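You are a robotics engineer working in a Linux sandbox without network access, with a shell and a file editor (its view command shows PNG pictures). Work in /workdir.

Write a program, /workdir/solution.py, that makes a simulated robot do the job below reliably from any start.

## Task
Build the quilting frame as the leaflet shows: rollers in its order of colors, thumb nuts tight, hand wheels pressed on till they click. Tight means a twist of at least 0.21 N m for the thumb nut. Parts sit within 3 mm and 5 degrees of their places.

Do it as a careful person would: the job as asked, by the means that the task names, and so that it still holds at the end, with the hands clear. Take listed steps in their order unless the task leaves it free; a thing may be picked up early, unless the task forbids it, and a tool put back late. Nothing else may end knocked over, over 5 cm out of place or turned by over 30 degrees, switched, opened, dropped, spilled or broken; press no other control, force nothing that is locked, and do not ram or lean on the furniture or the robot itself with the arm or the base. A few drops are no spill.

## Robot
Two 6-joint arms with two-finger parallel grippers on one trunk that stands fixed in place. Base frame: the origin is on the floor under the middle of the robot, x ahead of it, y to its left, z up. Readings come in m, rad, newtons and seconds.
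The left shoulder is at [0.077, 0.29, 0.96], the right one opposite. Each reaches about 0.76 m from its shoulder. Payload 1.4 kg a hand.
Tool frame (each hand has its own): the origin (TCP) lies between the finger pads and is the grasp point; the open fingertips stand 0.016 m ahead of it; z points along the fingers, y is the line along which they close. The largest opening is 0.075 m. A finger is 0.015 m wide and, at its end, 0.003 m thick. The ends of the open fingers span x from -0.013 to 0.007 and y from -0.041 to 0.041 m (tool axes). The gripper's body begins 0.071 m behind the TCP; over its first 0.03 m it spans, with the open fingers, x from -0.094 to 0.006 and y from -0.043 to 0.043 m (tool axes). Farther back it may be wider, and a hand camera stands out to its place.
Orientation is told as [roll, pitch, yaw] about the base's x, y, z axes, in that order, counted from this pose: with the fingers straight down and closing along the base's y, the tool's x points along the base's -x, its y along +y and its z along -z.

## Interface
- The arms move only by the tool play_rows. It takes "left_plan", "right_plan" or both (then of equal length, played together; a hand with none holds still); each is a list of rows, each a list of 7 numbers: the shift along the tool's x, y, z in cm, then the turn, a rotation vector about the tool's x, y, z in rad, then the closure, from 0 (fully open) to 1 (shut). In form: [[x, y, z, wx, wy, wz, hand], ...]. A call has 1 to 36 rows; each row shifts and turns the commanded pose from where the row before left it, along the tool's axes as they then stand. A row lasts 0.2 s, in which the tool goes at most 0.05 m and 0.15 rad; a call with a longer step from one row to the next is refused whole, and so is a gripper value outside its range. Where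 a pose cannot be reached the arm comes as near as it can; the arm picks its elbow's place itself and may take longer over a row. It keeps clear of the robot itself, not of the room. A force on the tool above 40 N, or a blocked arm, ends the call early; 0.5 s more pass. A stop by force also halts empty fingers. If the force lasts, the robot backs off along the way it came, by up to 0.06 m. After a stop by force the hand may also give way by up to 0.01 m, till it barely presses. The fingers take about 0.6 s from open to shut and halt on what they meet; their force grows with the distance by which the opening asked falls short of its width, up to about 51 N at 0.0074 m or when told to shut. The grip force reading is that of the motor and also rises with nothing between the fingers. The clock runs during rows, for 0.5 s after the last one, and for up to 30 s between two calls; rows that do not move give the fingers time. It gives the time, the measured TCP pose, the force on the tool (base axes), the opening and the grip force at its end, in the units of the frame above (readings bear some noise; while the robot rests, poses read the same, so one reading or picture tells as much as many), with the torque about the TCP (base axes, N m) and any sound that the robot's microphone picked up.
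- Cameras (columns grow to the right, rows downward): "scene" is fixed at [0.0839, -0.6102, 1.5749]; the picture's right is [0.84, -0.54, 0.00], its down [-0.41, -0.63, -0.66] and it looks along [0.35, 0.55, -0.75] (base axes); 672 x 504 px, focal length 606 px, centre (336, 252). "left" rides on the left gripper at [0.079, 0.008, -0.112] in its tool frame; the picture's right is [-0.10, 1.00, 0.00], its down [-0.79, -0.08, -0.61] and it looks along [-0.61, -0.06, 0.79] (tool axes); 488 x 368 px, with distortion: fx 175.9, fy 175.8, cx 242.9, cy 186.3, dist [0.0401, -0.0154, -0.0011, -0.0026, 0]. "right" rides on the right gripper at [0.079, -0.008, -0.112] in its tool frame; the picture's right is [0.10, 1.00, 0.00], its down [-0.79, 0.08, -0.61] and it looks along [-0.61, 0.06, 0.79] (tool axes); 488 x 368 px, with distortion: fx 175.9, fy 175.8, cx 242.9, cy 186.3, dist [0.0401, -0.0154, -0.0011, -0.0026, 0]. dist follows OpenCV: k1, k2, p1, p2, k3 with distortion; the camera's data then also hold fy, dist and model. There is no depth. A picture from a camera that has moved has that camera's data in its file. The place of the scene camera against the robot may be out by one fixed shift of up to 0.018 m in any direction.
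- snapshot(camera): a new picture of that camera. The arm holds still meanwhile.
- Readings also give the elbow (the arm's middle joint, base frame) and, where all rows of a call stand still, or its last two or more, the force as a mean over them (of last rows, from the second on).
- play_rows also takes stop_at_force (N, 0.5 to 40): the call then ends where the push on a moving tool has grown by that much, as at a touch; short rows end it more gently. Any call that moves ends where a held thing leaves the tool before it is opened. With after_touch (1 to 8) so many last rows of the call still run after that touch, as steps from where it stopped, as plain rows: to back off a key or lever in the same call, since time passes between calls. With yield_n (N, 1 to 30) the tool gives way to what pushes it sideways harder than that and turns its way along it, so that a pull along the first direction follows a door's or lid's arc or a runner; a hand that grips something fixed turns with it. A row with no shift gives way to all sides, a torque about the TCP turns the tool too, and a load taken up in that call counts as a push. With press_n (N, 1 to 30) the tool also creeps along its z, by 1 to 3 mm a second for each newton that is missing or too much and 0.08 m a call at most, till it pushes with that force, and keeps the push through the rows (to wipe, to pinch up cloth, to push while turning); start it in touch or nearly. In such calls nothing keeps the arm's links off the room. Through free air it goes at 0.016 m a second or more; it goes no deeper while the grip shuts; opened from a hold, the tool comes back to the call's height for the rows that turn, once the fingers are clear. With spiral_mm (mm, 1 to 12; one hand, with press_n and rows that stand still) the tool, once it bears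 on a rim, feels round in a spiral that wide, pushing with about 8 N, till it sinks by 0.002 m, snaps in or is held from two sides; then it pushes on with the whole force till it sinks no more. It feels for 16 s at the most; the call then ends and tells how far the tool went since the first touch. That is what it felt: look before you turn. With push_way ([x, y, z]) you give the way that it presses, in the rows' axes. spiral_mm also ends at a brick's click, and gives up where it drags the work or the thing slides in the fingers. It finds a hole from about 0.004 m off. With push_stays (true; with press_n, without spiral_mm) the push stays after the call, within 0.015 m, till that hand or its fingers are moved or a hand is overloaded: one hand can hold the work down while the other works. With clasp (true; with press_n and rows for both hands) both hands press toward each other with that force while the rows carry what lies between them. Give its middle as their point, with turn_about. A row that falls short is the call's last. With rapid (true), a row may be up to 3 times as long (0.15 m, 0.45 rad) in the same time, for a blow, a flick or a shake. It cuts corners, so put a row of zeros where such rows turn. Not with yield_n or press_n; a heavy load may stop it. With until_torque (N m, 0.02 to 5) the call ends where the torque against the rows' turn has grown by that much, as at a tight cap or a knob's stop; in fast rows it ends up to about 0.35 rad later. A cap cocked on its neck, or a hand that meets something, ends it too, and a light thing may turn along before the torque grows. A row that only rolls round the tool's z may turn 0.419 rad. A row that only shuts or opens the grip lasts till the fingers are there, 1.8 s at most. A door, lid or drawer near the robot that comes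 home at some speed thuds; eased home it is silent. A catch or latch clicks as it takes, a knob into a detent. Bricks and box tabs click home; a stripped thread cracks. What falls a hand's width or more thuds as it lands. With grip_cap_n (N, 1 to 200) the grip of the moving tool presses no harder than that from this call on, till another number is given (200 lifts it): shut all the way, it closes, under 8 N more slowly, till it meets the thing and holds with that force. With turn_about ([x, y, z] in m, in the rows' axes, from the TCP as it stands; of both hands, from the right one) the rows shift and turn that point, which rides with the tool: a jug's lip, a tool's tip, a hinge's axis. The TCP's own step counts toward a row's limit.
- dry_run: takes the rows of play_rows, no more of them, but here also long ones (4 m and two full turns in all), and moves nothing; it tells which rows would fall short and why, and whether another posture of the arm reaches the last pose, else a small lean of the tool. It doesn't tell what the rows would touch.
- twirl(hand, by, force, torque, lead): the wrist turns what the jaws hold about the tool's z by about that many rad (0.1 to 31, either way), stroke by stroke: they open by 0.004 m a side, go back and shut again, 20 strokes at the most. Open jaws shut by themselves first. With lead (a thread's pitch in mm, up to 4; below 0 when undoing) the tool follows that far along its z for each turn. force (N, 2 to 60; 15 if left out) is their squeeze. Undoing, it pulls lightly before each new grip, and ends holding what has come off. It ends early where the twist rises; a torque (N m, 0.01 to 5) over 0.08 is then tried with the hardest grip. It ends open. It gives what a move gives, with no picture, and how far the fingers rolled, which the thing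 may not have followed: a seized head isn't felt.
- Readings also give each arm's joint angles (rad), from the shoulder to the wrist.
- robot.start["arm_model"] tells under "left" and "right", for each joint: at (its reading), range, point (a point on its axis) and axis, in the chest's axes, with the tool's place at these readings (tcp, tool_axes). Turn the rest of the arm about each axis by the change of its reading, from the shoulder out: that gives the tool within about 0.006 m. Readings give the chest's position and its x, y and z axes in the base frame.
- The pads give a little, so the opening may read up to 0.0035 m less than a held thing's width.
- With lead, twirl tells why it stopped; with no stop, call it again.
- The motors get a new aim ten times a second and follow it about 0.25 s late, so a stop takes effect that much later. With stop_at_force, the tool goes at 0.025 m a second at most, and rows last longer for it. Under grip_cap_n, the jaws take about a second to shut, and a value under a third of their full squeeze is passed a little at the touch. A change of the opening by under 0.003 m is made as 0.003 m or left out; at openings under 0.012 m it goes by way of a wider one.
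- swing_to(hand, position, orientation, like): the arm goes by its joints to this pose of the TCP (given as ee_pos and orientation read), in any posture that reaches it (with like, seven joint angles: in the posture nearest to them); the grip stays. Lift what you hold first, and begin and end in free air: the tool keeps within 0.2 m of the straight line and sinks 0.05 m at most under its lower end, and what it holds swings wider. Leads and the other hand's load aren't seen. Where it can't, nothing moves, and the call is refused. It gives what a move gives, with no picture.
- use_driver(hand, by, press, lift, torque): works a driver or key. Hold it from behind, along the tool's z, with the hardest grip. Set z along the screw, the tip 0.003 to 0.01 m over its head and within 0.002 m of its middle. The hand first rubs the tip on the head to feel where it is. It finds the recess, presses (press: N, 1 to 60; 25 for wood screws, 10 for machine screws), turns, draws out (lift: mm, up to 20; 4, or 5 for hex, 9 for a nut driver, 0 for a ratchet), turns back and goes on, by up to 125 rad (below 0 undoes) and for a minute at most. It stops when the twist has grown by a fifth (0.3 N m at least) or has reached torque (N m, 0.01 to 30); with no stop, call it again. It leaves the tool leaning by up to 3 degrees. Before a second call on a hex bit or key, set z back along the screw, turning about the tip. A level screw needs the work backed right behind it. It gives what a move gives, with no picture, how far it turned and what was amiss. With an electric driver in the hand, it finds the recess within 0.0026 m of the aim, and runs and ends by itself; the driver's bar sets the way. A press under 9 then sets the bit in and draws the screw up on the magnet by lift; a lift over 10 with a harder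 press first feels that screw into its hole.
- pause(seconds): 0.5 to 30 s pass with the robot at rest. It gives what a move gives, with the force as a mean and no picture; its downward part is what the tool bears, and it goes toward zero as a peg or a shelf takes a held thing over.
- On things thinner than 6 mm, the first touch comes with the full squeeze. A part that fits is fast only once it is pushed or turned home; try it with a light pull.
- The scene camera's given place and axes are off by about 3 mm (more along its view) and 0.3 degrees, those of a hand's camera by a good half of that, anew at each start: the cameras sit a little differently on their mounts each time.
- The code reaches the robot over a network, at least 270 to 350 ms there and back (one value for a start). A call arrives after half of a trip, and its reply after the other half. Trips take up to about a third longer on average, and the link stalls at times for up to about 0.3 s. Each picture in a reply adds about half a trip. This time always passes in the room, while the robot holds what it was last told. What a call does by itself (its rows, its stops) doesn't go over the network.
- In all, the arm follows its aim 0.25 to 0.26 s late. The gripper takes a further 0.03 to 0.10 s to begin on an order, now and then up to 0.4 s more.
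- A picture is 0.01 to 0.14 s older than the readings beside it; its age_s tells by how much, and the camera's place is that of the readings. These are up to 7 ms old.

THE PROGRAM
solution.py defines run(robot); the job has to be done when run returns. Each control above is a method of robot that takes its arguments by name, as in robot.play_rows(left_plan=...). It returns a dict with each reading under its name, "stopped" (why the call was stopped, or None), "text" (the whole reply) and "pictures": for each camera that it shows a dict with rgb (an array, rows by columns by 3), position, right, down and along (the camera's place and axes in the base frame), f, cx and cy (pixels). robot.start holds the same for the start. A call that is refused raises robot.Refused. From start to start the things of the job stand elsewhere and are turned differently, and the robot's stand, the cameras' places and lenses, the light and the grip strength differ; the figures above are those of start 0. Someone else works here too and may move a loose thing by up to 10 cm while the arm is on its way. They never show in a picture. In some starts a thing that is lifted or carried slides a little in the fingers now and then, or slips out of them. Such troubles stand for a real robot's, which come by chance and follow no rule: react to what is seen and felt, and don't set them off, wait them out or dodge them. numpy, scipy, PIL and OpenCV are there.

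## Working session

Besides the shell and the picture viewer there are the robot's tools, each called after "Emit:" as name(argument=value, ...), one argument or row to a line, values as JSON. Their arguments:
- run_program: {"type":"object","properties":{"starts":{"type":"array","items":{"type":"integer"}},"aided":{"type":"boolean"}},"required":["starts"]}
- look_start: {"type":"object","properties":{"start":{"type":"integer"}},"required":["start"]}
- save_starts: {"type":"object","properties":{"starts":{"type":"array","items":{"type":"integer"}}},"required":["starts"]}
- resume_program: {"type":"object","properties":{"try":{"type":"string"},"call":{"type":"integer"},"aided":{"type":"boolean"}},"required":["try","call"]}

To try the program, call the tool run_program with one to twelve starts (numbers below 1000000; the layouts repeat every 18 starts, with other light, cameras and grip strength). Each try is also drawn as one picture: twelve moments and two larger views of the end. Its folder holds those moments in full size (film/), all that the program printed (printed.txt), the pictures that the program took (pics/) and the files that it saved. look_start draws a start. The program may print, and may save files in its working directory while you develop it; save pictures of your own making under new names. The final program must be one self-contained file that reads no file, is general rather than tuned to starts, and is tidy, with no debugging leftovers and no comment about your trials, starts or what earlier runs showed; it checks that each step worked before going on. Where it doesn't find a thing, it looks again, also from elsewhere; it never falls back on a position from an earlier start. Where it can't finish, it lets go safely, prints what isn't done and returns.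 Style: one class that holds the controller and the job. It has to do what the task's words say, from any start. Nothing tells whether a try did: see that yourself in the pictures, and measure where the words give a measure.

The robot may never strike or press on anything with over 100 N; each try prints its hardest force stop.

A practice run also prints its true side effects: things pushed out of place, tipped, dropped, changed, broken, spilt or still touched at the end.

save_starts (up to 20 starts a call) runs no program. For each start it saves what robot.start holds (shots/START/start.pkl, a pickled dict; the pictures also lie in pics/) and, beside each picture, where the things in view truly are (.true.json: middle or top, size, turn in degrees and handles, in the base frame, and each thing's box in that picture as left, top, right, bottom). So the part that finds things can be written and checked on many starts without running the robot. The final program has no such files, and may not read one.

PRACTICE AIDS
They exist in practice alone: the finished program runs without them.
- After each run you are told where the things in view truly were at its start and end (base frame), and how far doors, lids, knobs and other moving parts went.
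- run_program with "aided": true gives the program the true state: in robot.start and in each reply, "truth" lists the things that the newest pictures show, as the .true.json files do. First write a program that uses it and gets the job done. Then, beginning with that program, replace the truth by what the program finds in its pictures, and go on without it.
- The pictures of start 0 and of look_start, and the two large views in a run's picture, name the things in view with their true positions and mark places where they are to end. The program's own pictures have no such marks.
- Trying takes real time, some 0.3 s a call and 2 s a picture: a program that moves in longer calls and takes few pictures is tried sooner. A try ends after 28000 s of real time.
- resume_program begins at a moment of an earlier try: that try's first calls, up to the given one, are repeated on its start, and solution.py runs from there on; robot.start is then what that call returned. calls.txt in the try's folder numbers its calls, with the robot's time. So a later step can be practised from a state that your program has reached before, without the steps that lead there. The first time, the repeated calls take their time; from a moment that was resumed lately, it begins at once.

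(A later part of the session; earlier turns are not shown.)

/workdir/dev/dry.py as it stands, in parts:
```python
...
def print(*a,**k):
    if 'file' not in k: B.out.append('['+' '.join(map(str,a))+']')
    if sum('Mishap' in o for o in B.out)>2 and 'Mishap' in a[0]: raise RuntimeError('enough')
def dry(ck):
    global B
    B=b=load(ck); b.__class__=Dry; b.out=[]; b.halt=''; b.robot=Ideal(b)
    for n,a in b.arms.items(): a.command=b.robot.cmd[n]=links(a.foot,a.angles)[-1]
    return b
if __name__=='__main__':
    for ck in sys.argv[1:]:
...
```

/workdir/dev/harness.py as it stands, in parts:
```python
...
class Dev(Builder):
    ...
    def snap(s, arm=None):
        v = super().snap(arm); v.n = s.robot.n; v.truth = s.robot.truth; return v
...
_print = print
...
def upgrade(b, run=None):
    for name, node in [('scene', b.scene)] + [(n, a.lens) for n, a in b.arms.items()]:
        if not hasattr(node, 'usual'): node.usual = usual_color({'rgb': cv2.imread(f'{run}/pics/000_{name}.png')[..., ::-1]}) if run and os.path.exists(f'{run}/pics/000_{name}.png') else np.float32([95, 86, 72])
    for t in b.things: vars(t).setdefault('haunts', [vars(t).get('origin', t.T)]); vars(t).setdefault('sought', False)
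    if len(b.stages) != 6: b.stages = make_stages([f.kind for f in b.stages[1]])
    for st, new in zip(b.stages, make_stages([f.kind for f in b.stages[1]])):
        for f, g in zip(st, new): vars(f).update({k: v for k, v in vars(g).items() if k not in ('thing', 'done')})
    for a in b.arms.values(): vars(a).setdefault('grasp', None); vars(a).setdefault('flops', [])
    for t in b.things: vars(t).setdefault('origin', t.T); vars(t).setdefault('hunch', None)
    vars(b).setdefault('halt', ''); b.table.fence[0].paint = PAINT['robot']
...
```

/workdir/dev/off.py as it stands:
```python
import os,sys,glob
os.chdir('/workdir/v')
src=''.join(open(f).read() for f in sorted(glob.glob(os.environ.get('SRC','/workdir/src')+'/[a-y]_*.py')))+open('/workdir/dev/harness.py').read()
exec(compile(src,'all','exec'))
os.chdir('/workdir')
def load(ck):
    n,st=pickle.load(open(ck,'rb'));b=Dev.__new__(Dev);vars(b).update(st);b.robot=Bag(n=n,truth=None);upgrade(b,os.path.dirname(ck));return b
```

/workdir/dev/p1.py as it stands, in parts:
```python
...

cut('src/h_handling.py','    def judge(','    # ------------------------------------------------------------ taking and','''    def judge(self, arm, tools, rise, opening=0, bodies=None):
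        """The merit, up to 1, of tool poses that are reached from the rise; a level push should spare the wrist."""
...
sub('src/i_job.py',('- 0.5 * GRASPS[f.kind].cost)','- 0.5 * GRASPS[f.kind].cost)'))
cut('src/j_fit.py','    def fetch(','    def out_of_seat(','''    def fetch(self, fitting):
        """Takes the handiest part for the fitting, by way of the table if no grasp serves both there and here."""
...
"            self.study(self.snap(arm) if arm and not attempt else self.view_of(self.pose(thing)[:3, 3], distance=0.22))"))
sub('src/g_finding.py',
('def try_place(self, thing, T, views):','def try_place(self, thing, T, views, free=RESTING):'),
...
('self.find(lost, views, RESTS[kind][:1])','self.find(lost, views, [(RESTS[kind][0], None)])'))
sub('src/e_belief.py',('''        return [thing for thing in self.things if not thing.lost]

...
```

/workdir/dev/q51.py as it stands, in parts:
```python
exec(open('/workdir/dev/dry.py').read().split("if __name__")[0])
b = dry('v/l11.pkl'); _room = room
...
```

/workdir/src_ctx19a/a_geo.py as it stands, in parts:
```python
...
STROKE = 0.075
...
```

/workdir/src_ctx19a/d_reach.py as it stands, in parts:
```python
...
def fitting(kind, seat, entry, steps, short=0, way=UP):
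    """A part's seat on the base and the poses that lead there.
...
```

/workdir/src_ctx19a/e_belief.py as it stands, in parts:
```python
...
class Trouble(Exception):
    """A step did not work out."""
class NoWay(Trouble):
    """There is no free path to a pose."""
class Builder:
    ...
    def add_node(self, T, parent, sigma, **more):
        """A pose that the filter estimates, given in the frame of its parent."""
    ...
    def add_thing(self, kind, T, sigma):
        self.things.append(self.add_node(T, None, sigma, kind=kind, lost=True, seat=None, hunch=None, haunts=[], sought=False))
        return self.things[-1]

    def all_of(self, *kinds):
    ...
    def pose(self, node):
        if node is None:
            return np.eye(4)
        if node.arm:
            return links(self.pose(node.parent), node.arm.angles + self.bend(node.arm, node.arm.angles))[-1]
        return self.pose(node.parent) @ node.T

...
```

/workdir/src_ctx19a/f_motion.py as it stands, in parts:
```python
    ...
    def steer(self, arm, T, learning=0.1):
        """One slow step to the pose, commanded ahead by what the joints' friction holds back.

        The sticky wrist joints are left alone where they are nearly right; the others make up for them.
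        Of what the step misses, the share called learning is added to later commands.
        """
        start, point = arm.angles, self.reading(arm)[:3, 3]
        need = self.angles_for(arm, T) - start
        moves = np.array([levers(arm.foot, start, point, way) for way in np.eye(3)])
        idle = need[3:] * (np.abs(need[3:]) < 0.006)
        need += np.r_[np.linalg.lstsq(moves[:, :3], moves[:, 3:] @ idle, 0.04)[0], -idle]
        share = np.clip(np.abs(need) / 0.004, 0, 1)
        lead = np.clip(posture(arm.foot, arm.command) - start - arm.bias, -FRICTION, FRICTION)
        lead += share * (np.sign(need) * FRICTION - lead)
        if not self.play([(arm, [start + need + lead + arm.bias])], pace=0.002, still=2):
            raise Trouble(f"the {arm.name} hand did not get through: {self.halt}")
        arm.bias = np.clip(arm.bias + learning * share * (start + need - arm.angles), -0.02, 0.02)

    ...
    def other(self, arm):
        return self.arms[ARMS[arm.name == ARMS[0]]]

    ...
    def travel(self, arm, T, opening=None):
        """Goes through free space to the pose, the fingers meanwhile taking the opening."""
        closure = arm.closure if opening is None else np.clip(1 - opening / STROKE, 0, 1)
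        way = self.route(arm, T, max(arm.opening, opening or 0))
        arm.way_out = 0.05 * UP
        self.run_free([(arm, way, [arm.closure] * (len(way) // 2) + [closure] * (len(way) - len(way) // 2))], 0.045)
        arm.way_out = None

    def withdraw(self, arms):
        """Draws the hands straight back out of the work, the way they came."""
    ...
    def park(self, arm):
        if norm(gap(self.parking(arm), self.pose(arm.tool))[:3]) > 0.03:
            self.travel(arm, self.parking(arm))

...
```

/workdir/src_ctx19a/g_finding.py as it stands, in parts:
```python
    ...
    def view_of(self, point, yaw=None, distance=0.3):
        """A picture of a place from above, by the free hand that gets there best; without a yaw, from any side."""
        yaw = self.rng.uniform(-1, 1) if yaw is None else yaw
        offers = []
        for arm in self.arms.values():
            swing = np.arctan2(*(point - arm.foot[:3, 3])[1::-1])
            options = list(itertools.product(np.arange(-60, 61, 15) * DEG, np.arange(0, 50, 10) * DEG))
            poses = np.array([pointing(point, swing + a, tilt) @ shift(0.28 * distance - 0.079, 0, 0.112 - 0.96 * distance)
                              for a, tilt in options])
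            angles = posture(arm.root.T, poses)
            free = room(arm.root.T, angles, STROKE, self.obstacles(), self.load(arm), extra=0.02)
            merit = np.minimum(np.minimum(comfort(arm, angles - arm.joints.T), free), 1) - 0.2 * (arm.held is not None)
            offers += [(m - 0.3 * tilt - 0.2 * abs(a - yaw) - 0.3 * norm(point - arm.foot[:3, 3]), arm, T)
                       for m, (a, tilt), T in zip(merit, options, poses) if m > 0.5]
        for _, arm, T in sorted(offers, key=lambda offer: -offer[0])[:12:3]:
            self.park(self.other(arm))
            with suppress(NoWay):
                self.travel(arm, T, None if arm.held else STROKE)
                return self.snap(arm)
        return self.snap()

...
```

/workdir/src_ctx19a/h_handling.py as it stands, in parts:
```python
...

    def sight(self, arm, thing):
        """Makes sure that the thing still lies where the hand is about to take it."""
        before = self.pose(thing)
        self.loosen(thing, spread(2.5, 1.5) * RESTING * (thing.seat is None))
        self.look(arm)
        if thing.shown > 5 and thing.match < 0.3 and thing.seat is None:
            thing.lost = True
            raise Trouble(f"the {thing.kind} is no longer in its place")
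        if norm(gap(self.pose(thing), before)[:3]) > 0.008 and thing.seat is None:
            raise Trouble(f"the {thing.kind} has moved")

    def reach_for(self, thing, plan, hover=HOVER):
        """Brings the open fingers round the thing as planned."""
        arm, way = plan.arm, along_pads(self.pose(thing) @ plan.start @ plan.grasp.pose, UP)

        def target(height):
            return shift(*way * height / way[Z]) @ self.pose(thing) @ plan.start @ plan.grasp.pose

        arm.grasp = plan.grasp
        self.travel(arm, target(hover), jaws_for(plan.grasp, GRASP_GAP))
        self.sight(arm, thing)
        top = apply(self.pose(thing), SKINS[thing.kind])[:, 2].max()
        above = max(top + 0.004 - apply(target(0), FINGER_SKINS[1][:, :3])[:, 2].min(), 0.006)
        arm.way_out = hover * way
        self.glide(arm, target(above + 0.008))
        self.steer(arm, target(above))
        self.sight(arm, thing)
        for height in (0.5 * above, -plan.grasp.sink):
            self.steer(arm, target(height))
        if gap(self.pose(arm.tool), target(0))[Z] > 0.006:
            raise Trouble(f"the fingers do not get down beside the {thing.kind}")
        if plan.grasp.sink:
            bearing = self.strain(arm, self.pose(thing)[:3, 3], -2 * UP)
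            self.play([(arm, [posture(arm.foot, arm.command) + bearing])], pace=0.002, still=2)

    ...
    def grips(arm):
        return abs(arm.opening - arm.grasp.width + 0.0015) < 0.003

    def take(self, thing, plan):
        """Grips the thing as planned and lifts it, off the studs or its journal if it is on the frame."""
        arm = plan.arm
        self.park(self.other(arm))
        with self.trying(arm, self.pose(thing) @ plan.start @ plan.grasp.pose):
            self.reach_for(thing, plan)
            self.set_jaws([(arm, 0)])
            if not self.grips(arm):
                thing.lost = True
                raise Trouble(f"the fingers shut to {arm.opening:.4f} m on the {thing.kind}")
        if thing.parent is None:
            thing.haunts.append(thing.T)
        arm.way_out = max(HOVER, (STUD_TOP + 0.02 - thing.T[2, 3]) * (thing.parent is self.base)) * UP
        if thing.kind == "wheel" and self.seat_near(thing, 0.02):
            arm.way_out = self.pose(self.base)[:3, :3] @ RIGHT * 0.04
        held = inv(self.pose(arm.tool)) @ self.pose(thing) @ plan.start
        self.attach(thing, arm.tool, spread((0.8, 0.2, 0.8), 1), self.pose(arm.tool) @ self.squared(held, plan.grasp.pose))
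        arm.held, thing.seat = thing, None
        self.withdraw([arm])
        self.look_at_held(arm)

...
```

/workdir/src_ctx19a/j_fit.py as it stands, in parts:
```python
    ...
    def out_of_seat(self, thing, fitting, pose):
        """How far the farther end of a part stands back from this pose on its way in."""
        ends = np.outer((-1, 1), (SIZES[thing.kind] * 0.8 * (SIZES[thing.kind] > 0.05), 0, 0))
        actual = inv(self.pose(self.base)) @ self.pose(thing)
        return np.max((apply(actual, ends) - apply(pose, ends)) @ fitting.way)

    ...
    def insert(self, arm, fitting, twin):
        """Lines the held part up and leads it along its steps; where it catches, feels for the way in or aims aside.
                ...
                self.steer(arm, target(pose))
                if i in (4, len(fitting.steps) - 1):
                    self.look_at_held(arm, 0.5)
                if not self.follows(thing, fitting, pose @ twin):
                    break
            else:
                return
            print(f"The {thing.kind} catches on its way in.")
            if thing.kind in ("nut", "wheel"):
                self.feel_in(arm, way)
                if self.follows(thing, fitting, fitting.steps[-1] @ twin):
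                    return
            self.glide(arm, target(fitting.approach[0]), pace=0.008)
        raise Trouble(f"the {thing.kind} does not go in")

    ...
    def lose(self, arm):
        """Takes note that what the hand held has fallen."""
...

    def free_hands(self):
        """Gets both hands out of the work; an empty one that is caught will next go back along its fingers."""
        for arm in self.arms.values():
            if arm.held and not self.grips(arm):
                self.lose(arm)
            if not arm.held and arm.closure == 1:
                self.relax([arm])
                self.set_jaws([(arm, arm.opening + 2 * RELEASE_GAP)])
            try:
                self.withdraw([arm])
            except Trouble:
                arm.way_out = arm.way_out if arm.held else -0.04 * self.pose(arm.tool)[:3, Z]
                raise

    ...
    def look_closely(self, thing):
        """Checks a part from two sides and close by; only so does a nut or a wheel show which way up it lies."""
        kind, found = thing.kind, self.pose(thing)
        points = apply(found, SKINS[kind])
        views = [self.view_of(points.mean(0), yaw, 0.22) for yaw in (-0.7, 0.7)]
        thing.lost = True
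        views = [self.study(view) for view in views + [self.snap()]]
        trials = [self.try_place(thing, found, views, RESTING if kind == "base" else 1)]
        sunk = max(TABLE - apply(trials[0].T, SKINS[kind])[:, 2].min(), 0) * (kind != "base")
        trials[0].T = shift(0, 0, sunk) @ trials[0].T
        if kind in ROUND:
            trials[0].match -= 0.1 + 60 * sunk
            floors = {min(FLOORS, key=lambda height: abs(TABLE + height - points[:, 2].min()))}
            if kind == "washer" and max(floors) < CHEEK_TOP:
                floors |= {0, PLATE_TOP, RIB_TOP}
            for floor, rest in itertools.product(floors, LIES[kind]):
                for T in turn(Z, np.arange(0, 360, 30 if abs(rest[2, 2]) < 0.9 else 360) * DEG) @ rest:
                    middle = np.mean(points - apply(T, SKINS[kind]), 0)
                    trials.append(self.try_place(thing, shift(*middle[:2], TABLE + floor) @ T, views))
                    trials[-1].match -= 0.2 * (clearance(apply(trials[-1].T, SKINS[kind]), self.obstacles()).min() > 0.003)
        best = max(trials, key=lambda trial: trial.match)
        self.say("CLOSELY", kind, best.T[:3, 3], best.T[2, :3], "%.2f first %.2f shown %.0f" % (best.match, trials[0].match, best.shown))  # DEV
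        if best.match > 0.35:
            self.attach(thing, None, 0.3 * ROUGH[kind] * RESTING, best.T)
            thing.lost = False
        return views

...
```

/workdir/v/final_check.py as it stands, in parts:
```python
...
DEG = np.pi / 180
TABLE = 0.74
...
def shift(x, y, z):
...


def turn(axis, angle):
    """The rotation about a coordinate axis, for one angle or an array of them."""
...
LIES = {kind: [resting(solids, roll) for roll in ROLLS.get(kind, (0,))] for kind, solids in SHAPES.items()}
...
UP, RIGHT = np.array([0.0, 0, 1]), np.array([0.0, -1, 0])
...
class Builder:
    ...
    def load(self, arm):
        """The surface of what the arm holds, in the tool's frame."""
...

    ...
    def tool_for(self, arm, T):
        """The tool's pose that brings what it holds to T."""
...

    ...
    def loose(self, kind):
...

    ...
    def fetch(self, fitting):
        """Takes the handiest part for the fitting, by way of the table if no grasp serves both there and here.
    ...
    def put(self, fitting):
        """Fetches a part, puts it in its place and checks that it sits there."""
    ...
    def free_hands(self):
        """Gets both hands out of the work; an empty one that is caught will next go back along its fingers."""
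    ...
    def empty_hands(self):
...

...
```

```bash
cd /workdir && cat > /tmp/e3.py <<'EOF'
import sys; sys.path.insert(0,'dev'); from ed import *
sub('src/g_finding.py',
('''            self.park(self.other(arm))
            with suppress(NoWay):
                self.travel(arm, T, None if arm.held else STROKE)
                return self.snap(arm)
''','''            with suppress(Trouble):
                self.withdraw([arm])
                self.park(self.other(arm))
                self.travel(arm, T, None if arm.held else STROKE)
                return self.snap(arm)
'''))
sub('src/h_handling.py',
('''    def sight(self, arm, thing):
        """Makes sure that the thing still lies where the hand is about to take it."""
''','''    def sight(self, arm, thing, least=0.3):
        """Makes sure that the thing still lies where the hand is about to take it."""
'''),
("thing.shown > 5 and thing.match < 0.3 and","thing.shown > 5 and thing.match < least and"),
('''        """Brings the open fingers round the thing as planned."""
''','''        """Brings the open fingers round the thing as planned; a nut or wheel must match well, as it may have tipped over."""
'''),
('''        self.sight(arm, thing)
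        top = apply''','''        self.sight(arm, thing, 0.45 if thing.kind in ("nut", "wheel") and not thing.checked else 0.3)
        top = apply'''))
sub('src/e_belief.py',
('''        self.things.append(self.add_node(T, None, sigma, kind=kind, lost=True, seat=None, hunch=None, haunts=[], sought=False))
''','''        self.things.append(self.add_node(T, None, sigma, kind=kind, lost=True, seat=None, hunch=None, haunts=[],
                                         sought=False, checked=False))
'''))
sub('src/j_fit.py',
('''            if thing.kind in ("nut", "wheel"):
                self.feel_in''','''            on_tip = self.out_of_seat(thing, fitting, fitting.seat @ twin) > fitting.entry - 0.008
            if thing.kind in ("nut", "wheel") and on_tip:
                self.feel_in'''),
('''            thing.lost = False
        return views''','''            thing.lost, thing.checked = False, True
        return views'''),
('''        """Gets both hands out of the work; an empty one that is caught will next go back along its fingers."""
        for arm in self.arms.values():
            if arm.held and not self.grips(arm):
                self.lose(arm)
''','''        """Gets both hands out of the work; an empty one that is caught will next go back along its fingers.

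        A part that has only turned in the fingers is kept, so that it does not fall.
        """
        for arm in self.arms.values():
            if arm.held and not self.grips(arm):
                if arm.opening > 0.014:
                    arm.grasp = Bag(width=arm.opening + 0.0015, widest=STROKE)
                else:
                    self.lose(arm)
'''))
sub('dev/harness.py',("vars(t).setdefault('sought', False)","vars(t).setdefault('sought', False); vars(t).setdefault('checked', False)"))
EOF
python3 /tmp/e3.py; grep -n "NoWay\|arm.grasp" src/*.py | cut -c1-150; for s in 160 156 151; do echo == $s; grep -n "PRINT\|FIND\|!!.*heard\|PUT wa\|TAKE wa\|CLOSELY\|SEATED wa" runs/038_start$s/log.txt | grep -v "snap" | cut -c1-170 | tail -42 | head -40; done
```

```text
src/e_belief.py:12:class NoWay(Trouble):
src/e_belief.py:47:        arm.way_out, arm.grasp, arm.flops = None, None, []
src/f_motion.py:136:            raise NoWay(f"the {arm.name} arm finds no free way")
src/h_handling.py:146:        arm.grasp = plan.grasp
src/h_handling.py:165:        return abs(arm.opening - arm.grasp.width + 0.0015) < 0.003
src/h_handling.py:223:        self.set_jaws([(arm, jaws_for(arm.grasp, RELEASE_GAP))])
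src/j_fit.py:310:                    arm.grasp = Bag(width=arm.opening + 0.0015, widest=STROKE)
src/j_fit.py:337:        merit = np.min([self.judge(arm, tools[likely], HOVER * UP, jaws_for(arm.grasp, spare), self.obstacles())
== 160
521:PRINT The washer catches on its way in.
543:[463 t=1008 w=1401] SEATED washer out 0.5 match 0.49 shown 23 paint 0.84
545:[463 t=1008 w=1401] PUT washer [ 0.093 -0.1    0.087]
546:[463 t=1008 w=1403] TAKE washer [0.448 0.449 0.755] left merit 0.67 [-9.792  0.    16.911] w 22 tilt 55
571:PRINT The washer catches on its way in.
586:PRINT The washer catches on its way in.
601:PRINT The washer catches on its way in.
616:PRINT The washer catches on its way in.
634:PRINT The washer catches on its way in.
653:[552 t=1167 w=1629] SEATED washer out 0.5 match 0.49 shown 23 paint 0.80
655:[552 t=1167 w=1629] PUT washer [-0.093  0.1    0.087]
656:[552 t=1167 w=1630] TAKE washer [0.607 0.414 0.755] left merit 1.00 [-3.711  0.    11.958] w 22 tilt 25
658:PRINT Mishap: the washer is no longer in its place.
666:[565 t=1202 w=1663] CLOSELY washer [0.516 0.434 0.755] [0. 0. 1.] 0.55 first 0.48 shown 44
667:[565 t=1202 w=1663] FIND washer (array([0.516, 0.434, 0.755]), array([0., 0., 1.])) ['0.63/0.90', '0.44/0.72', '0.32/0.64', '0.41/0.52']
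668:[565 t=1202 w=1663] PUT washer [-0.093  0.1    0.087]
669:[565 t=1202 w=1665] TAKE washer [0.501 0.438 0.755] left merit 0.57 [-0.  0. 18.] w 22 tilt 0
673:PRINT Mishap: the washer is no longer in its place.
689:[599 t=1295 w=1752] CLOSELY washer [0.62  0.423 0.745] [-0. -0.  1.] 0.64 first 0.50 shown 56
690:[599 t=1295 w=1752] FIND washer (array([0.62 , 0.423, 0.745]), array([-0., -0.,  1.])) ['0.51/0.77', '0.42/0.50', '0.27/0.42', '0.18/0.42']
691:[599 t=1295 w=1752] PUT washer [-0.093  0.1    0.087]
692:[599 t=1295 w=1753] TAKE washer [0.516 0.434 0.755] left merit 0.97 [-6.632  0.    10.632] w 22 tilt 45
696:PRINT Mishap: the washer is no longer in its place.
704:[616 t=1334 w=1783] CLOSELY washer [0.516 0.435 0.755] [0. 0. 1.] 0.56 first 0.53 shown 57
705:[616 t=1334 w=1783] FIND washer (array([0.516, 0.435, 0.755]), array([0., 0., 1.])) ['0.62/0.98', '0.33/0.66', '0.30/0.57', '0.46/0.56']
706:[616 t=1334 w=1783] PUT washer [-0.093  0.1    0.087]
707:[616 t=1334 w=1784] TAKE washer [0.516 0.435 0.755] left merit 0.95 [-6.632  0.    10.632] w 22 tilt 45
711:PRINT Mishap: the washer is no longer in its place.
719:[633 t=1374 w=1813] CLOSELY washer [0.516 0.435 0.755] [0. 0. 1.] 0.57 first 0.50 shown 56
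720:[633 t=1374 w=1813] FIND washer (array([0.516, 0.435, 0.755]), array([0., 0., 1.])) ['0.63/0.99', '0.38/0.65', '0.32/0.65', '0.43/0.52']
721:[633 t=1374 w=1813] PUT washer [-0.093  0.1    0.087]
722:[633 t=1374 w=1814] TAKE washer [0.516 0.435 0.755] left merit 0.65 [-0.742  0.    12.479] w 22 tilt 5
745:PRINT The washer catches on its way in.
765:[672 t=1451 w=1937] SEATED washer out 0.2 match 0.91 shown 21 paint 0.96
767:[672 t=1451 w=1937] PUT washer [-0.093 -0.1    0.087]
768:[672 t=1451 w=1937] TAKE washer [0.62  0.424 0.745] left merit 0.53 [-8.596  0.    17.647] w 22 tilt 50
792:PRINT The washer catches on its way in.
813:[714 t=1529 w=2062] SEATED washer out 0.4 match 0.77 shown 26 paint 0.84
1133:PRINT The nut catches on its way in.
1451:PRINT The wheel catches on its way in.
== 156
97:PRINT The cheek catches on its way in.
364:[326 t=734 w=1078] PUT washer [0.093 0.1   0.087]
365:[326 t=734 w=1081] TAKE washer [0.437 0.41  0.755] left merit 0.98 [-5.187  0.    11.407] w 22 tilt 35
389:PRINT The washer catches on its way in.
407:PRINT The washer catches on its way in.
423:PRINT The washer catches on its way in.
441:PRINT The washer catches on its way in.
459:PRINT The washer catches on its way in.
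477:PRINT The washer catches on its way in.
492:PRINT The washer catches on its way in.
507:PRINT The washer catches on its way in.
527:[457 t=963 w=1395] SEATED washer out 0.6 match 0.55 shown 19 paint 0.85
529:[457 t=963 w=1395] PUT washer [ 0.093 -0.1    0.087]
530:[457 t=963 w=1397] TAKE washer [0.487 0.433 0.755] left merit 0.77 [-8.011  0.     9.609] w 22 tilt 55
556:[484 t=1017 w=1449] SEATED washer out 0.6 match 0.75 shown 27 paint 0.81
558:[484 t=1017 w=1449] PUT washer [-0.093  0.1    0.087]
559:[484 t=1017 w=1450] TAKE washer [0.536 0.455 0.755] left merit 1.00 [-2.969  0.    12.157] w 22 tilt 20
585:[510 t=1067 w=1500] SEATED washer out 0.5 match 0.83 shown 20 paint 0.94
587:[510 t=1067 w=1500] PUT washer [-0.093 -0.1    0.087]
588:[510 t=1067 w=1500] TAKE washer [0.585 0.478 0.755] left merit 0.92 [-4.451  0.    11.709] w 22 tilt 30
617:[539 t=1123 w=1569] SEATED washer out 0.1 match 0.83 shown 17 paint 0.96
888:PRINT Mishap: the nut is no longer in its place.
896:[861 t=1978 w=3500] CLOSELY nut [ 0.55  -0.329  0.74 ] [0. 0. 1.] 0.64 first 0.54 shown 81
897:[861 t=1978 w=3500] FIND nut (array([ 0.55 , -0.329,  0.74 ]), array([0., 0., 1.])) ['0.73/1.11', '0.66/1.03', '0.72/1.01', '0.66/0.96']
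1327:PRINT The quilting frame is built.
== 151
350:[318 t=709 w=1025] PUT washer [0.093 0.1   0.087]
351:[318 t=709 w=1026] TAKE washer [0.526 0.403 0.755] left merit 1.00 [-5.915  0.    11.049] w 22 tilt 40
378:[346 t=766 w=1106] SEATED washer out 0.7 match 0.54 shown 18 paint 0.87
380:[346 t=766 w=1106] PUT washer [ 0.093 -0.1    0.087]
381:[346 t=766 w=1108] TAKE washer [0.634 0.412 0.755] left merit 0.79 [-8.011  0.     9.609] w 22 tilt 55
410:[375 t=822 w=1172] SEATED washer out 0.6 match 0.58 shown 25 paint 0.71
412:[375 t=822 w=1172] PUT washer [-0.093  0.1    0.087]
413:[375 t=822 w=1173] TAKE washer [0.58  0.408 0.755] left merit 1.00 [-2.969  0.    12.157] w 22 tilt 20
442:[404 t=879 w=1249] SEATED washer out 0.6 match 0.71 shown 19 paint 0.96
444:[404 t=879 w=1249] PUT washer [-0.093 -0.1    0.087]
445:[404 t=879 w=1249] TAKE washer [0.688 0.416 0.755] left merit 1.00 [-6.632  0.    10.632] w 22 tilt 45
473:[433 t=935 w=1313] SEATED washer out 0.1 match 0.60 shown 22 paint 0.94
779:PRINT The nut catches on its way in.
1018:PRINT Mishap: an arm did not get through: stopped in row 8 (right hand): the held thing left the tool; the commanded pose is now the measured one.
1027:[1070 t=2607 w=4924] CLOSELY wheel [0.415 0.041 0.758] [-0.  0. -1.] 0.71 first 0.48 shown 95
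1028:[1070 t=2607 w=4924] FIND wheel (array([0.415, 0.041, 0.758]), array([-0.,  0., -1.])) ['0.66/0.86', '0.61/0.72', '0.47/0.66', '0.50/0.64']
1178:PRINT Mishap: the wheel is no longer in its place.
1186:[1236 t=3129 w=5955] CLOSELY wheel [ 0.405 -0.03   0.758] [-0.  0. -1.] 0.82 first 0.66 shown 74
1187:[1236 t=3129 w=5955] FIND wheel (array([ 0.405, -0.03 ,  0.758]), array([-0.,  0., -1.])) ['0.81/1.04', '0.69/0.92', '0.70/0.85', '0.58/0.75']
1208:PRINT Mishap: the wheel is no longer in its place.
1216:[1266 t=3244 w=6123] CLOSELY wheel [0.408 0.011 0.756] [ 0.  1. -0.] 0.78 first 0.52 shown 64
1217:[1266 t=3244 w=6123] FIND wheel (array([0.408, 0.011, 0.756]), array([ 0.,  1., -0.])) ['0.59/0.81', '0.57/0.79', '0.46/0.62', '0.39/0.52']
1269:PRINT The wheel catches on its way in.
1285:PRINT The quilting frame is built.
```

```bash
cd /workdir && cat > /tmp/e4.py <<'EOF'
import sys; sys.path.insert(0,'dev'); from ed import *
sub('src/e_belief.py',('''class NoWay(Trouble):
    """There is no free path to a pose."""


''',''))
sub('src/f_motion.py',('raise NoWay(','raise Trouble('))
sub('src/h_handling.py',
('''        """Makes sure that the thing still lies where the hand is about to take it."""
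''','''        """Makes sure that the thing still lies where the hand is about to take it; one checked closely is doubted less."""
'''),
("thing.shown > 5 and thing.match < least and","thing.shown > 5 and thing.match < (0.2 if thing.checked else least) and"),
('''0.45 if thing.kind in ("nut", "wheel") and not thing.checked else 0.3)''','''0.45 if thing.kind in ("nut", "wheel") else 0.3)'''),
('''        arm.held, thing.seat = thing, None
''','''        arm.held, thing.seat, thing.checked = thing, None, False
'''))
EOF
python3 /tmp/e4.py; grep -n "# DEV" src/*.py | cut -c1-110; cat dev/final.sh; dev/final.sh v/final_check.py; cat src/z_run.py; sed -n 1,30p v/final_check.py; cat dev/q59.py | head -30
```

```text
src/e_belief.py:212:        getattr(view, 'edges', []).append((edges, rest))  # DEV
src/e_belief.py:226:        view.edges = []  # DEV
src/g_finding.py:35:        self.say("TABLE", round(votes), angle / DEG, near)  # DEV
src/g_finding.py:150:            offers[-1].match = match  # DEV
src/g_finding.py:152:        self.offers = offers  # DEV
src/h_handling.py:212:        if far: self.say("HELD", thing.kind, [(round(m, 1), (gap(st[0][self.nodes.index(
src/i_job.py:67:            self.say("LEAFLET", sorted(readings)[0], min(r for r in readings if r[1] != min(re
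src/i_job.py:141:        self.options = [best]  # DEV
src/j_fit.py:59:            self.say("FRAME DOUBT", evidence())  # DEV
src/j_fit.py:156:            self.seated = self.out_of_seat(thing, fitting, rest), thing.match, thing.shown, s
src/j_fit.py:195:        moved = gap(self.pose(arm.tool) @ held, self.pose(nut))  # DEV
src/j_fit.py:200:        self.say("  stroke turned %.2f left %.2f" % (turned, nut.left * 1e3), stalled, self.r
src/j_fit.py:284:            self.say("press", force, "out %.1f" % (1e3 * self.out_of_seat(wheel, fitting, fit
src/j_fit.py:387:        self.say("CLOSELY", kind, best.T[:3, 3], best.T[2, :3], "%.2f first %.2f shown %.0f" 
#!/bin/bash
# final.sh [out] -> the tidy program
cd /workdir; out=${1:-solution.py}
cat src/[a-z]_*.py | grep -v '# DEV$' > $out
python3 -m py_compile $out && python3 dev/unused.py $out
2401 lines; long: []


def run(robot):
    Builder(robot).build()
"""Builds the quilting frame: cheeks, rollers, cap rails, washers, thumb nuts and hand wheels.

Every thing is a few convex solids. Their outlines are matched to the edges in each picture, and one
Kalman filter holds the places of all things together with the errors of the arms and cameras.
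Grasps and paths are chosen by inverse kinematics against the solids of all that stands on the table.
"""
import itertools
from contextlib import contextmanager, suppress
from types import SimpleNamespace as Bag

import cv2
import numpy as np
from scipy.spatial import ConvexHull
from scipy.spatial.transform import Rotation

MM = 1e-3
DEG = np.pi / 180
TABLE = 0.74
ARMS = ("left", "right")
X, Y, Z = range(3)


# ---------------------------------------------------------------- poses

def frame(R=np.eye(3), p=(0, 0, 0)):
    T = np.eye(4)
    T[:3, :3], T[:3, 3] = R, p
    return T


exec(open('/workdir/dev/rp.py').read())
# q59.py RUN... : the first round of the survey again, from the recorded pictures
ROUNDS = 3
def resurvey(run):
    old = load(f'runs/{run}/ck_survey.pkl'); known = [(t.kind, t.T.copy()) for t in old.things if not t.lost]
    b = load(f'runs/{run}/ck_survey.pkl'); r = Replay(run, 0)
    scenes = [n for n in sorted(r.pics) if r.by[n][2]['camera'] == 'scene']
    b.restore(b.untaught[0], b.untaught[1].copy()); b.nodes = b.nodes[:len(b.untaught[0])]; b.things = []; b.table = b.base = None; b.stages = []
    for a in b.arms.values(): a.play = np.zeros(6)
    scenes = [n for n in scenes if n <= old.robot.n][:ROUNDS + 1]; views = views_of(b, run, 1, scenes[-1]); state = Bag(sweeps=0)
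    def sweep(depth, yaws):
        state.sweeps += 1
        if state.sweeps > 1: _print('   hunches', [(t.kind, t.hunch.round(3)) for t in b.things if t.lost and t.hunch is not None])
        if state.sweeps >= len(scenes): raise Done()
        return [v for v in views if scenes[state.sweeps - 1] < v.n <= scenes[state.sweeps]]
    def view_of(*a, **k): return views[0]
    b.snap, b.sweep, b.view_of, b.checkpoint = (lambda: views[0]), sweep, view_of, (lambda n: 0)
    t0 = time.time(); done = True
    try: b.survey()
    except Done: done = False
    lf = b.all_of('leaflet')[0]
    L = int(run.split('start')[1]) % 18
    truth = [t for f in glob.glob(f'shots/{L}/pics/*.true.json') for t in json.load(open(f))['things']] + [t for n in r.pics if n <= scenes[1] for t in r.by[n][3].get('truth') or []]
    known = [true_pose(t) for t in truth]
    def miss(t, g=0): return min([t.T[:3, 3] - g - T[:3, 3] for k, T in known if k == t.kind] + [np.ones(3)], key=norm)
    found = [t for t in b.things if not t.lost and t.kind in PARTS]
    g = np.median([miss(t) for t in found if t.kind not in COLORS], 0)
    wrong = [(t.kind, t.T[:2, 3].round(3), round(1e3 * norm(miss(t, g)))) for t in found if norm(miss(t, g)) > (.015 if t.kind in COLORS else .005) and not (t.kind == 'nut' and norm(miss(t, g)) > .04)]
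    _print(run, 'layout', L, 'leaflet', ((lf.T[:2, 3] - g[:2]) * 1e3).round(), '%.1f' % (heading(lf.T) / DEG), 'lost', [t.kind for t in b.things if t.lost and not (done and t is lf)], 'wrong', wrong, '%.0fs' % (time.time() - t0), flush=True)
    return b, views
```

Emit:
save_starts(
  starts=[152],
)

```text
shots/152: start.pkl, pics/000_scene.true.json, pics/000_right.true.json, pics/000_left.true.json
```

```bash
cd /workdir && sed -n 140,176p src/b_shapes.py; grep -n "def try_place" -A22 src/g_finding.py
```

```text
    slide = list(itertools.product((-0.094, 0.005), (-0.02, 0.024), (-0.075, -0.06)))
    return [hull(np.array(part) * (1, side, 1), "robot") for part in (tip + knuckle, knuckle + root, slide)]


def resting(solids, roll):
    """The pose of a thing that lies on the table, rolled by this many degrees."""
    T = turn(X, roll * DEG)
    return shift(0, 0, -min(apply(T, solid.corners)[:, 2].min() for solid in solids)) @ T


ROLLS = {"cheek": (0, 90), "rail": (0, 90), "nut": (0, 48.5, 90, 180), "wheel": (0, 53, 90, 180)}
SHAPES = make_shapes()
SKINS = {kind: skin(solids, 0.006) for kind, solids in SHAPES.items() if kind != "leaflet"}
SIZES = {kind: max(norm(solid.corners[:, :2]).max() for solid in solids) for kind, solids in SHAPES.items()}
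MARKS = {kind: solids[:1] for kind, solids in SHAPES.items()}
MARKS.update({color: SHAPES[color][2:] for color in COLORS}, base=SHAPES["base"][:2],
             nut=SHAPES["nut"][1:2], wheel=SHAPES["wheel"][1:2],
             leaflet=[box((0.004, 0.03), both(LEAFLET_WIDTH / 2), (0.006, 0.01), "white")])
ROUGH = {kind: spread((4, 4, 4), 2 if size > 0.05 else 10) for kind, size in SIZES.items()}
ROUGH["leaflet"] = spread(22, 1.5)
LIES = {kind: [resting(solids, roll) for roll in ROLLS.get(kind, (0,))] for kind, solids in SHAPES.items()}
LIES.update(base=[np.eye(4)], leaflet=[np.eye(4)])
RESTS = {kind: [shift(0, 0, CRADLE_AXIS)] * (kind in COLORS) + [shift(0, 0, RIB_TOP)] * (kind == "washer") + poses
         for kind, poses in LIES.items()}
FINGERS = {side: make_finger(side) for side in (-1, 1)}
PALM = [box((-0.094, 0.006), both(0.043), (-0.088, -0.071), "robot"),
        rod(-0.2, -0.088, 0.03, "robot", shift(-0.044, 0, 0))]
LENS = [box(both(0.013), both(0.013, 0), (-0.026, 0), "robot", shift(0.079, 0, -0.112) @ turn(Y, -38 * DEG)),
        box((-0.02, 0.085), both(0.008), (-0.13, -0.117), "robot")]
TRUNK = [box((-0.2, 0.12), both(0.17), (0, 0.92), "robot")]
LIMBS = {1: [box(both(0.04), both(0.04), (-0.04, UPPER_ARM + 0.04), "robot")],
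         2: [box((-0.04, 0.06), both(0.045), (-0.04, 0.09), "robot"),
             box((0.03, 0.28), both(0.035), (0.025, 0.095), "robot")],
         3: [box((-0.033, 0.09), both(0.032), (-0.106, -0.04), "robot"),
             box(both(0.033), both(0.035), (-0.04, 0.033), "robot")]}


114:    def try_place(self, thing, T, views, free=RESTING):
115-        """Fits the thing near a pose in the pictures that show it best; gives the match, and changes nothing."""
116-        before = self.remember()
117-        self.attach(thing, None, ROUGH[thing.kind] * free, T)
118-        trial = Bag(good=0, shown=0, ends=0)
119-        for view in self.richest(views, [thing])[:3]:
120-            with self.as_in(view):
121-                self.forget_slack(view)
122-                self.fit(view, [thing], 0.35)
123-            trial.good += thing.match * thing.shown
124-            trial.shown += thing.shown
125-            trial.ends += thing.ends
126-        trial.T, trial.match = thing.T, trial.good / (trial.shown + 8)
127-        self.restore(*before)
128-        return trial
129-
130-    def could_rest(self, kind, T, without=()):
131-        """Whether something bears a thing at this pose, and it sticks in nothing."""
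132-        without = self.frame_parts() if kind == "base" else without
133-        points, bodies = apply(T, SKINS[kind]), self.obstacles(without)[:-2] + [(self.table.T, self.table.backdrop)]
134-        core = 0.6 * points + 0.4 * points.mean(0)
135-        borne = not self.stages or clearance(points, bodies).min() < 0.0055
136-        return borne and np.mean(clearance(core, bodies) < -0.0025) < 0.1
```

```bash
cd /workdir && export OMP_NUM_THREADS=1 OPENBLAS_NUM_THREADS=1; cat > dev/q76.py <<'EOF'
import sys,pickle,glob,os,json,time,cv2,numpy as np
ns={}; exec(compile(open('/workdir/v/final_check.py').read(),'final','exec'),ns)
run=sys.argv[1]; rec=pickle.load(open(f'/workdir/runs/{run}/rec.pkl','rb'))
files=[f for f in sorted(glob.glob(f'/workdir/runs/{run}/pics/*.png'),key=lambda f:int(os.path.basename(f).split('_')[0])) if not os.path.basename(f).startswith('000_')]
class R:
    class Refused(Exception): pass
    start=pickle.load(open('/workdir/shots/152/start.pkl','rb')); n=0; k=0
    def nxt(s,name,kw):
        n,nm,k,r=rec[s.n]; s.n+=1
        if nm!=name or set(k)!=set(kw): raise SystemExit(f'diverged at {n} {nm} {name}')
        if s.n%50==0: print(s.n,round(time.time()-t0),flush=True)
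        return dict(r)
    def snapshot(s,camera):
        r=s.nxt('snapshot',{'camera':1}); f=files[s.k]; s.k+=1; p=json.load(open(f[:-4]+'.json')); p['rgb']=cv2.imread(f)[...,::-1]; r['pictures']={camera:p}; return r
    def play_rows(s,**k): return s.nxt('play_rows',k)
t0=time.time(); ns['run'](R())
EOF
timeout 280 python3 dev/q76.py 038_start152 > v/q76.txt 2>&1 &
cat > dev/q77.py <<'EOF'
src_=open('/workdir/dev/dry.py').read().split("if __name__")[0]; exec(src_)
for yaw in (0,90,180,270):
    b=dry('runs/038_start158/ck_k13.pkl'); nut=min(b.loose('nut'),key=lambda t:t.T[0,3])
    other=[t for t in b.loose('nut') if t is not nut][0]; other.lost=True
    nut.T=shift(*nut.T[:2,3],TABLE)@turn(Z,yaw*DEG)@LIES['nut'][1]
    try: b.put(b.stages[4][1])
    except Exception as e: b.out.append(repr(e))
    _print(yaw,*b.out,flush=True)
b=dry('runs/038_start158/ck_k13.pkl'); f=b.stages[4][1]; plan=b.fetch(f); arm=plan.arm
b.travel(arm,b.tool_for(arm,b.pose(b.base)@f.approach[0]@plan.goal)); arm.way_out=0.05*UP; arm.opening=0.0166
b.free_hands(); b.out.append(str(arm.grasp)); b.empty_hands(); _print(*b.out, arm.held)
EOF
timeout 280 python3 dev/q77.py; wait; cat v/q76.txt
```

```text
0 nu:r0.98/28
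90 nu:r1.00/3
180 nu:r0.95/28
270 nu:r1.00/54
nu:r1.00/0 namespace(width=0.0181, widest=0.075) S(0.41,-0.30) None
50 38
100 62
150 74
200 103
250 111
300 118
350 127
400 134
450 153
500 157
550 159
600 161
650 166
700 170
750 185
800 191
850 194
900 197
950 200
1000 215
1050 235
1100 253
1150 264
The wheel catches on its way in.
1200 272
The quilting frame is built.
```

```bash
cd /workdir
cp -r src src_ctx19b && dev/final.sh && grep -c "" solution.py && grep -n -i "DEV\|say(\|trial\b.*start\|truth" solution.py | head
```

```text
2401 lines; long: []
2401
89:    """Standard deviations of a pose; each argument is one number or three."""
499:    """The mix of modes, in standard deviations, that best lays the edges on the picture (cross-entropy search)."""
```

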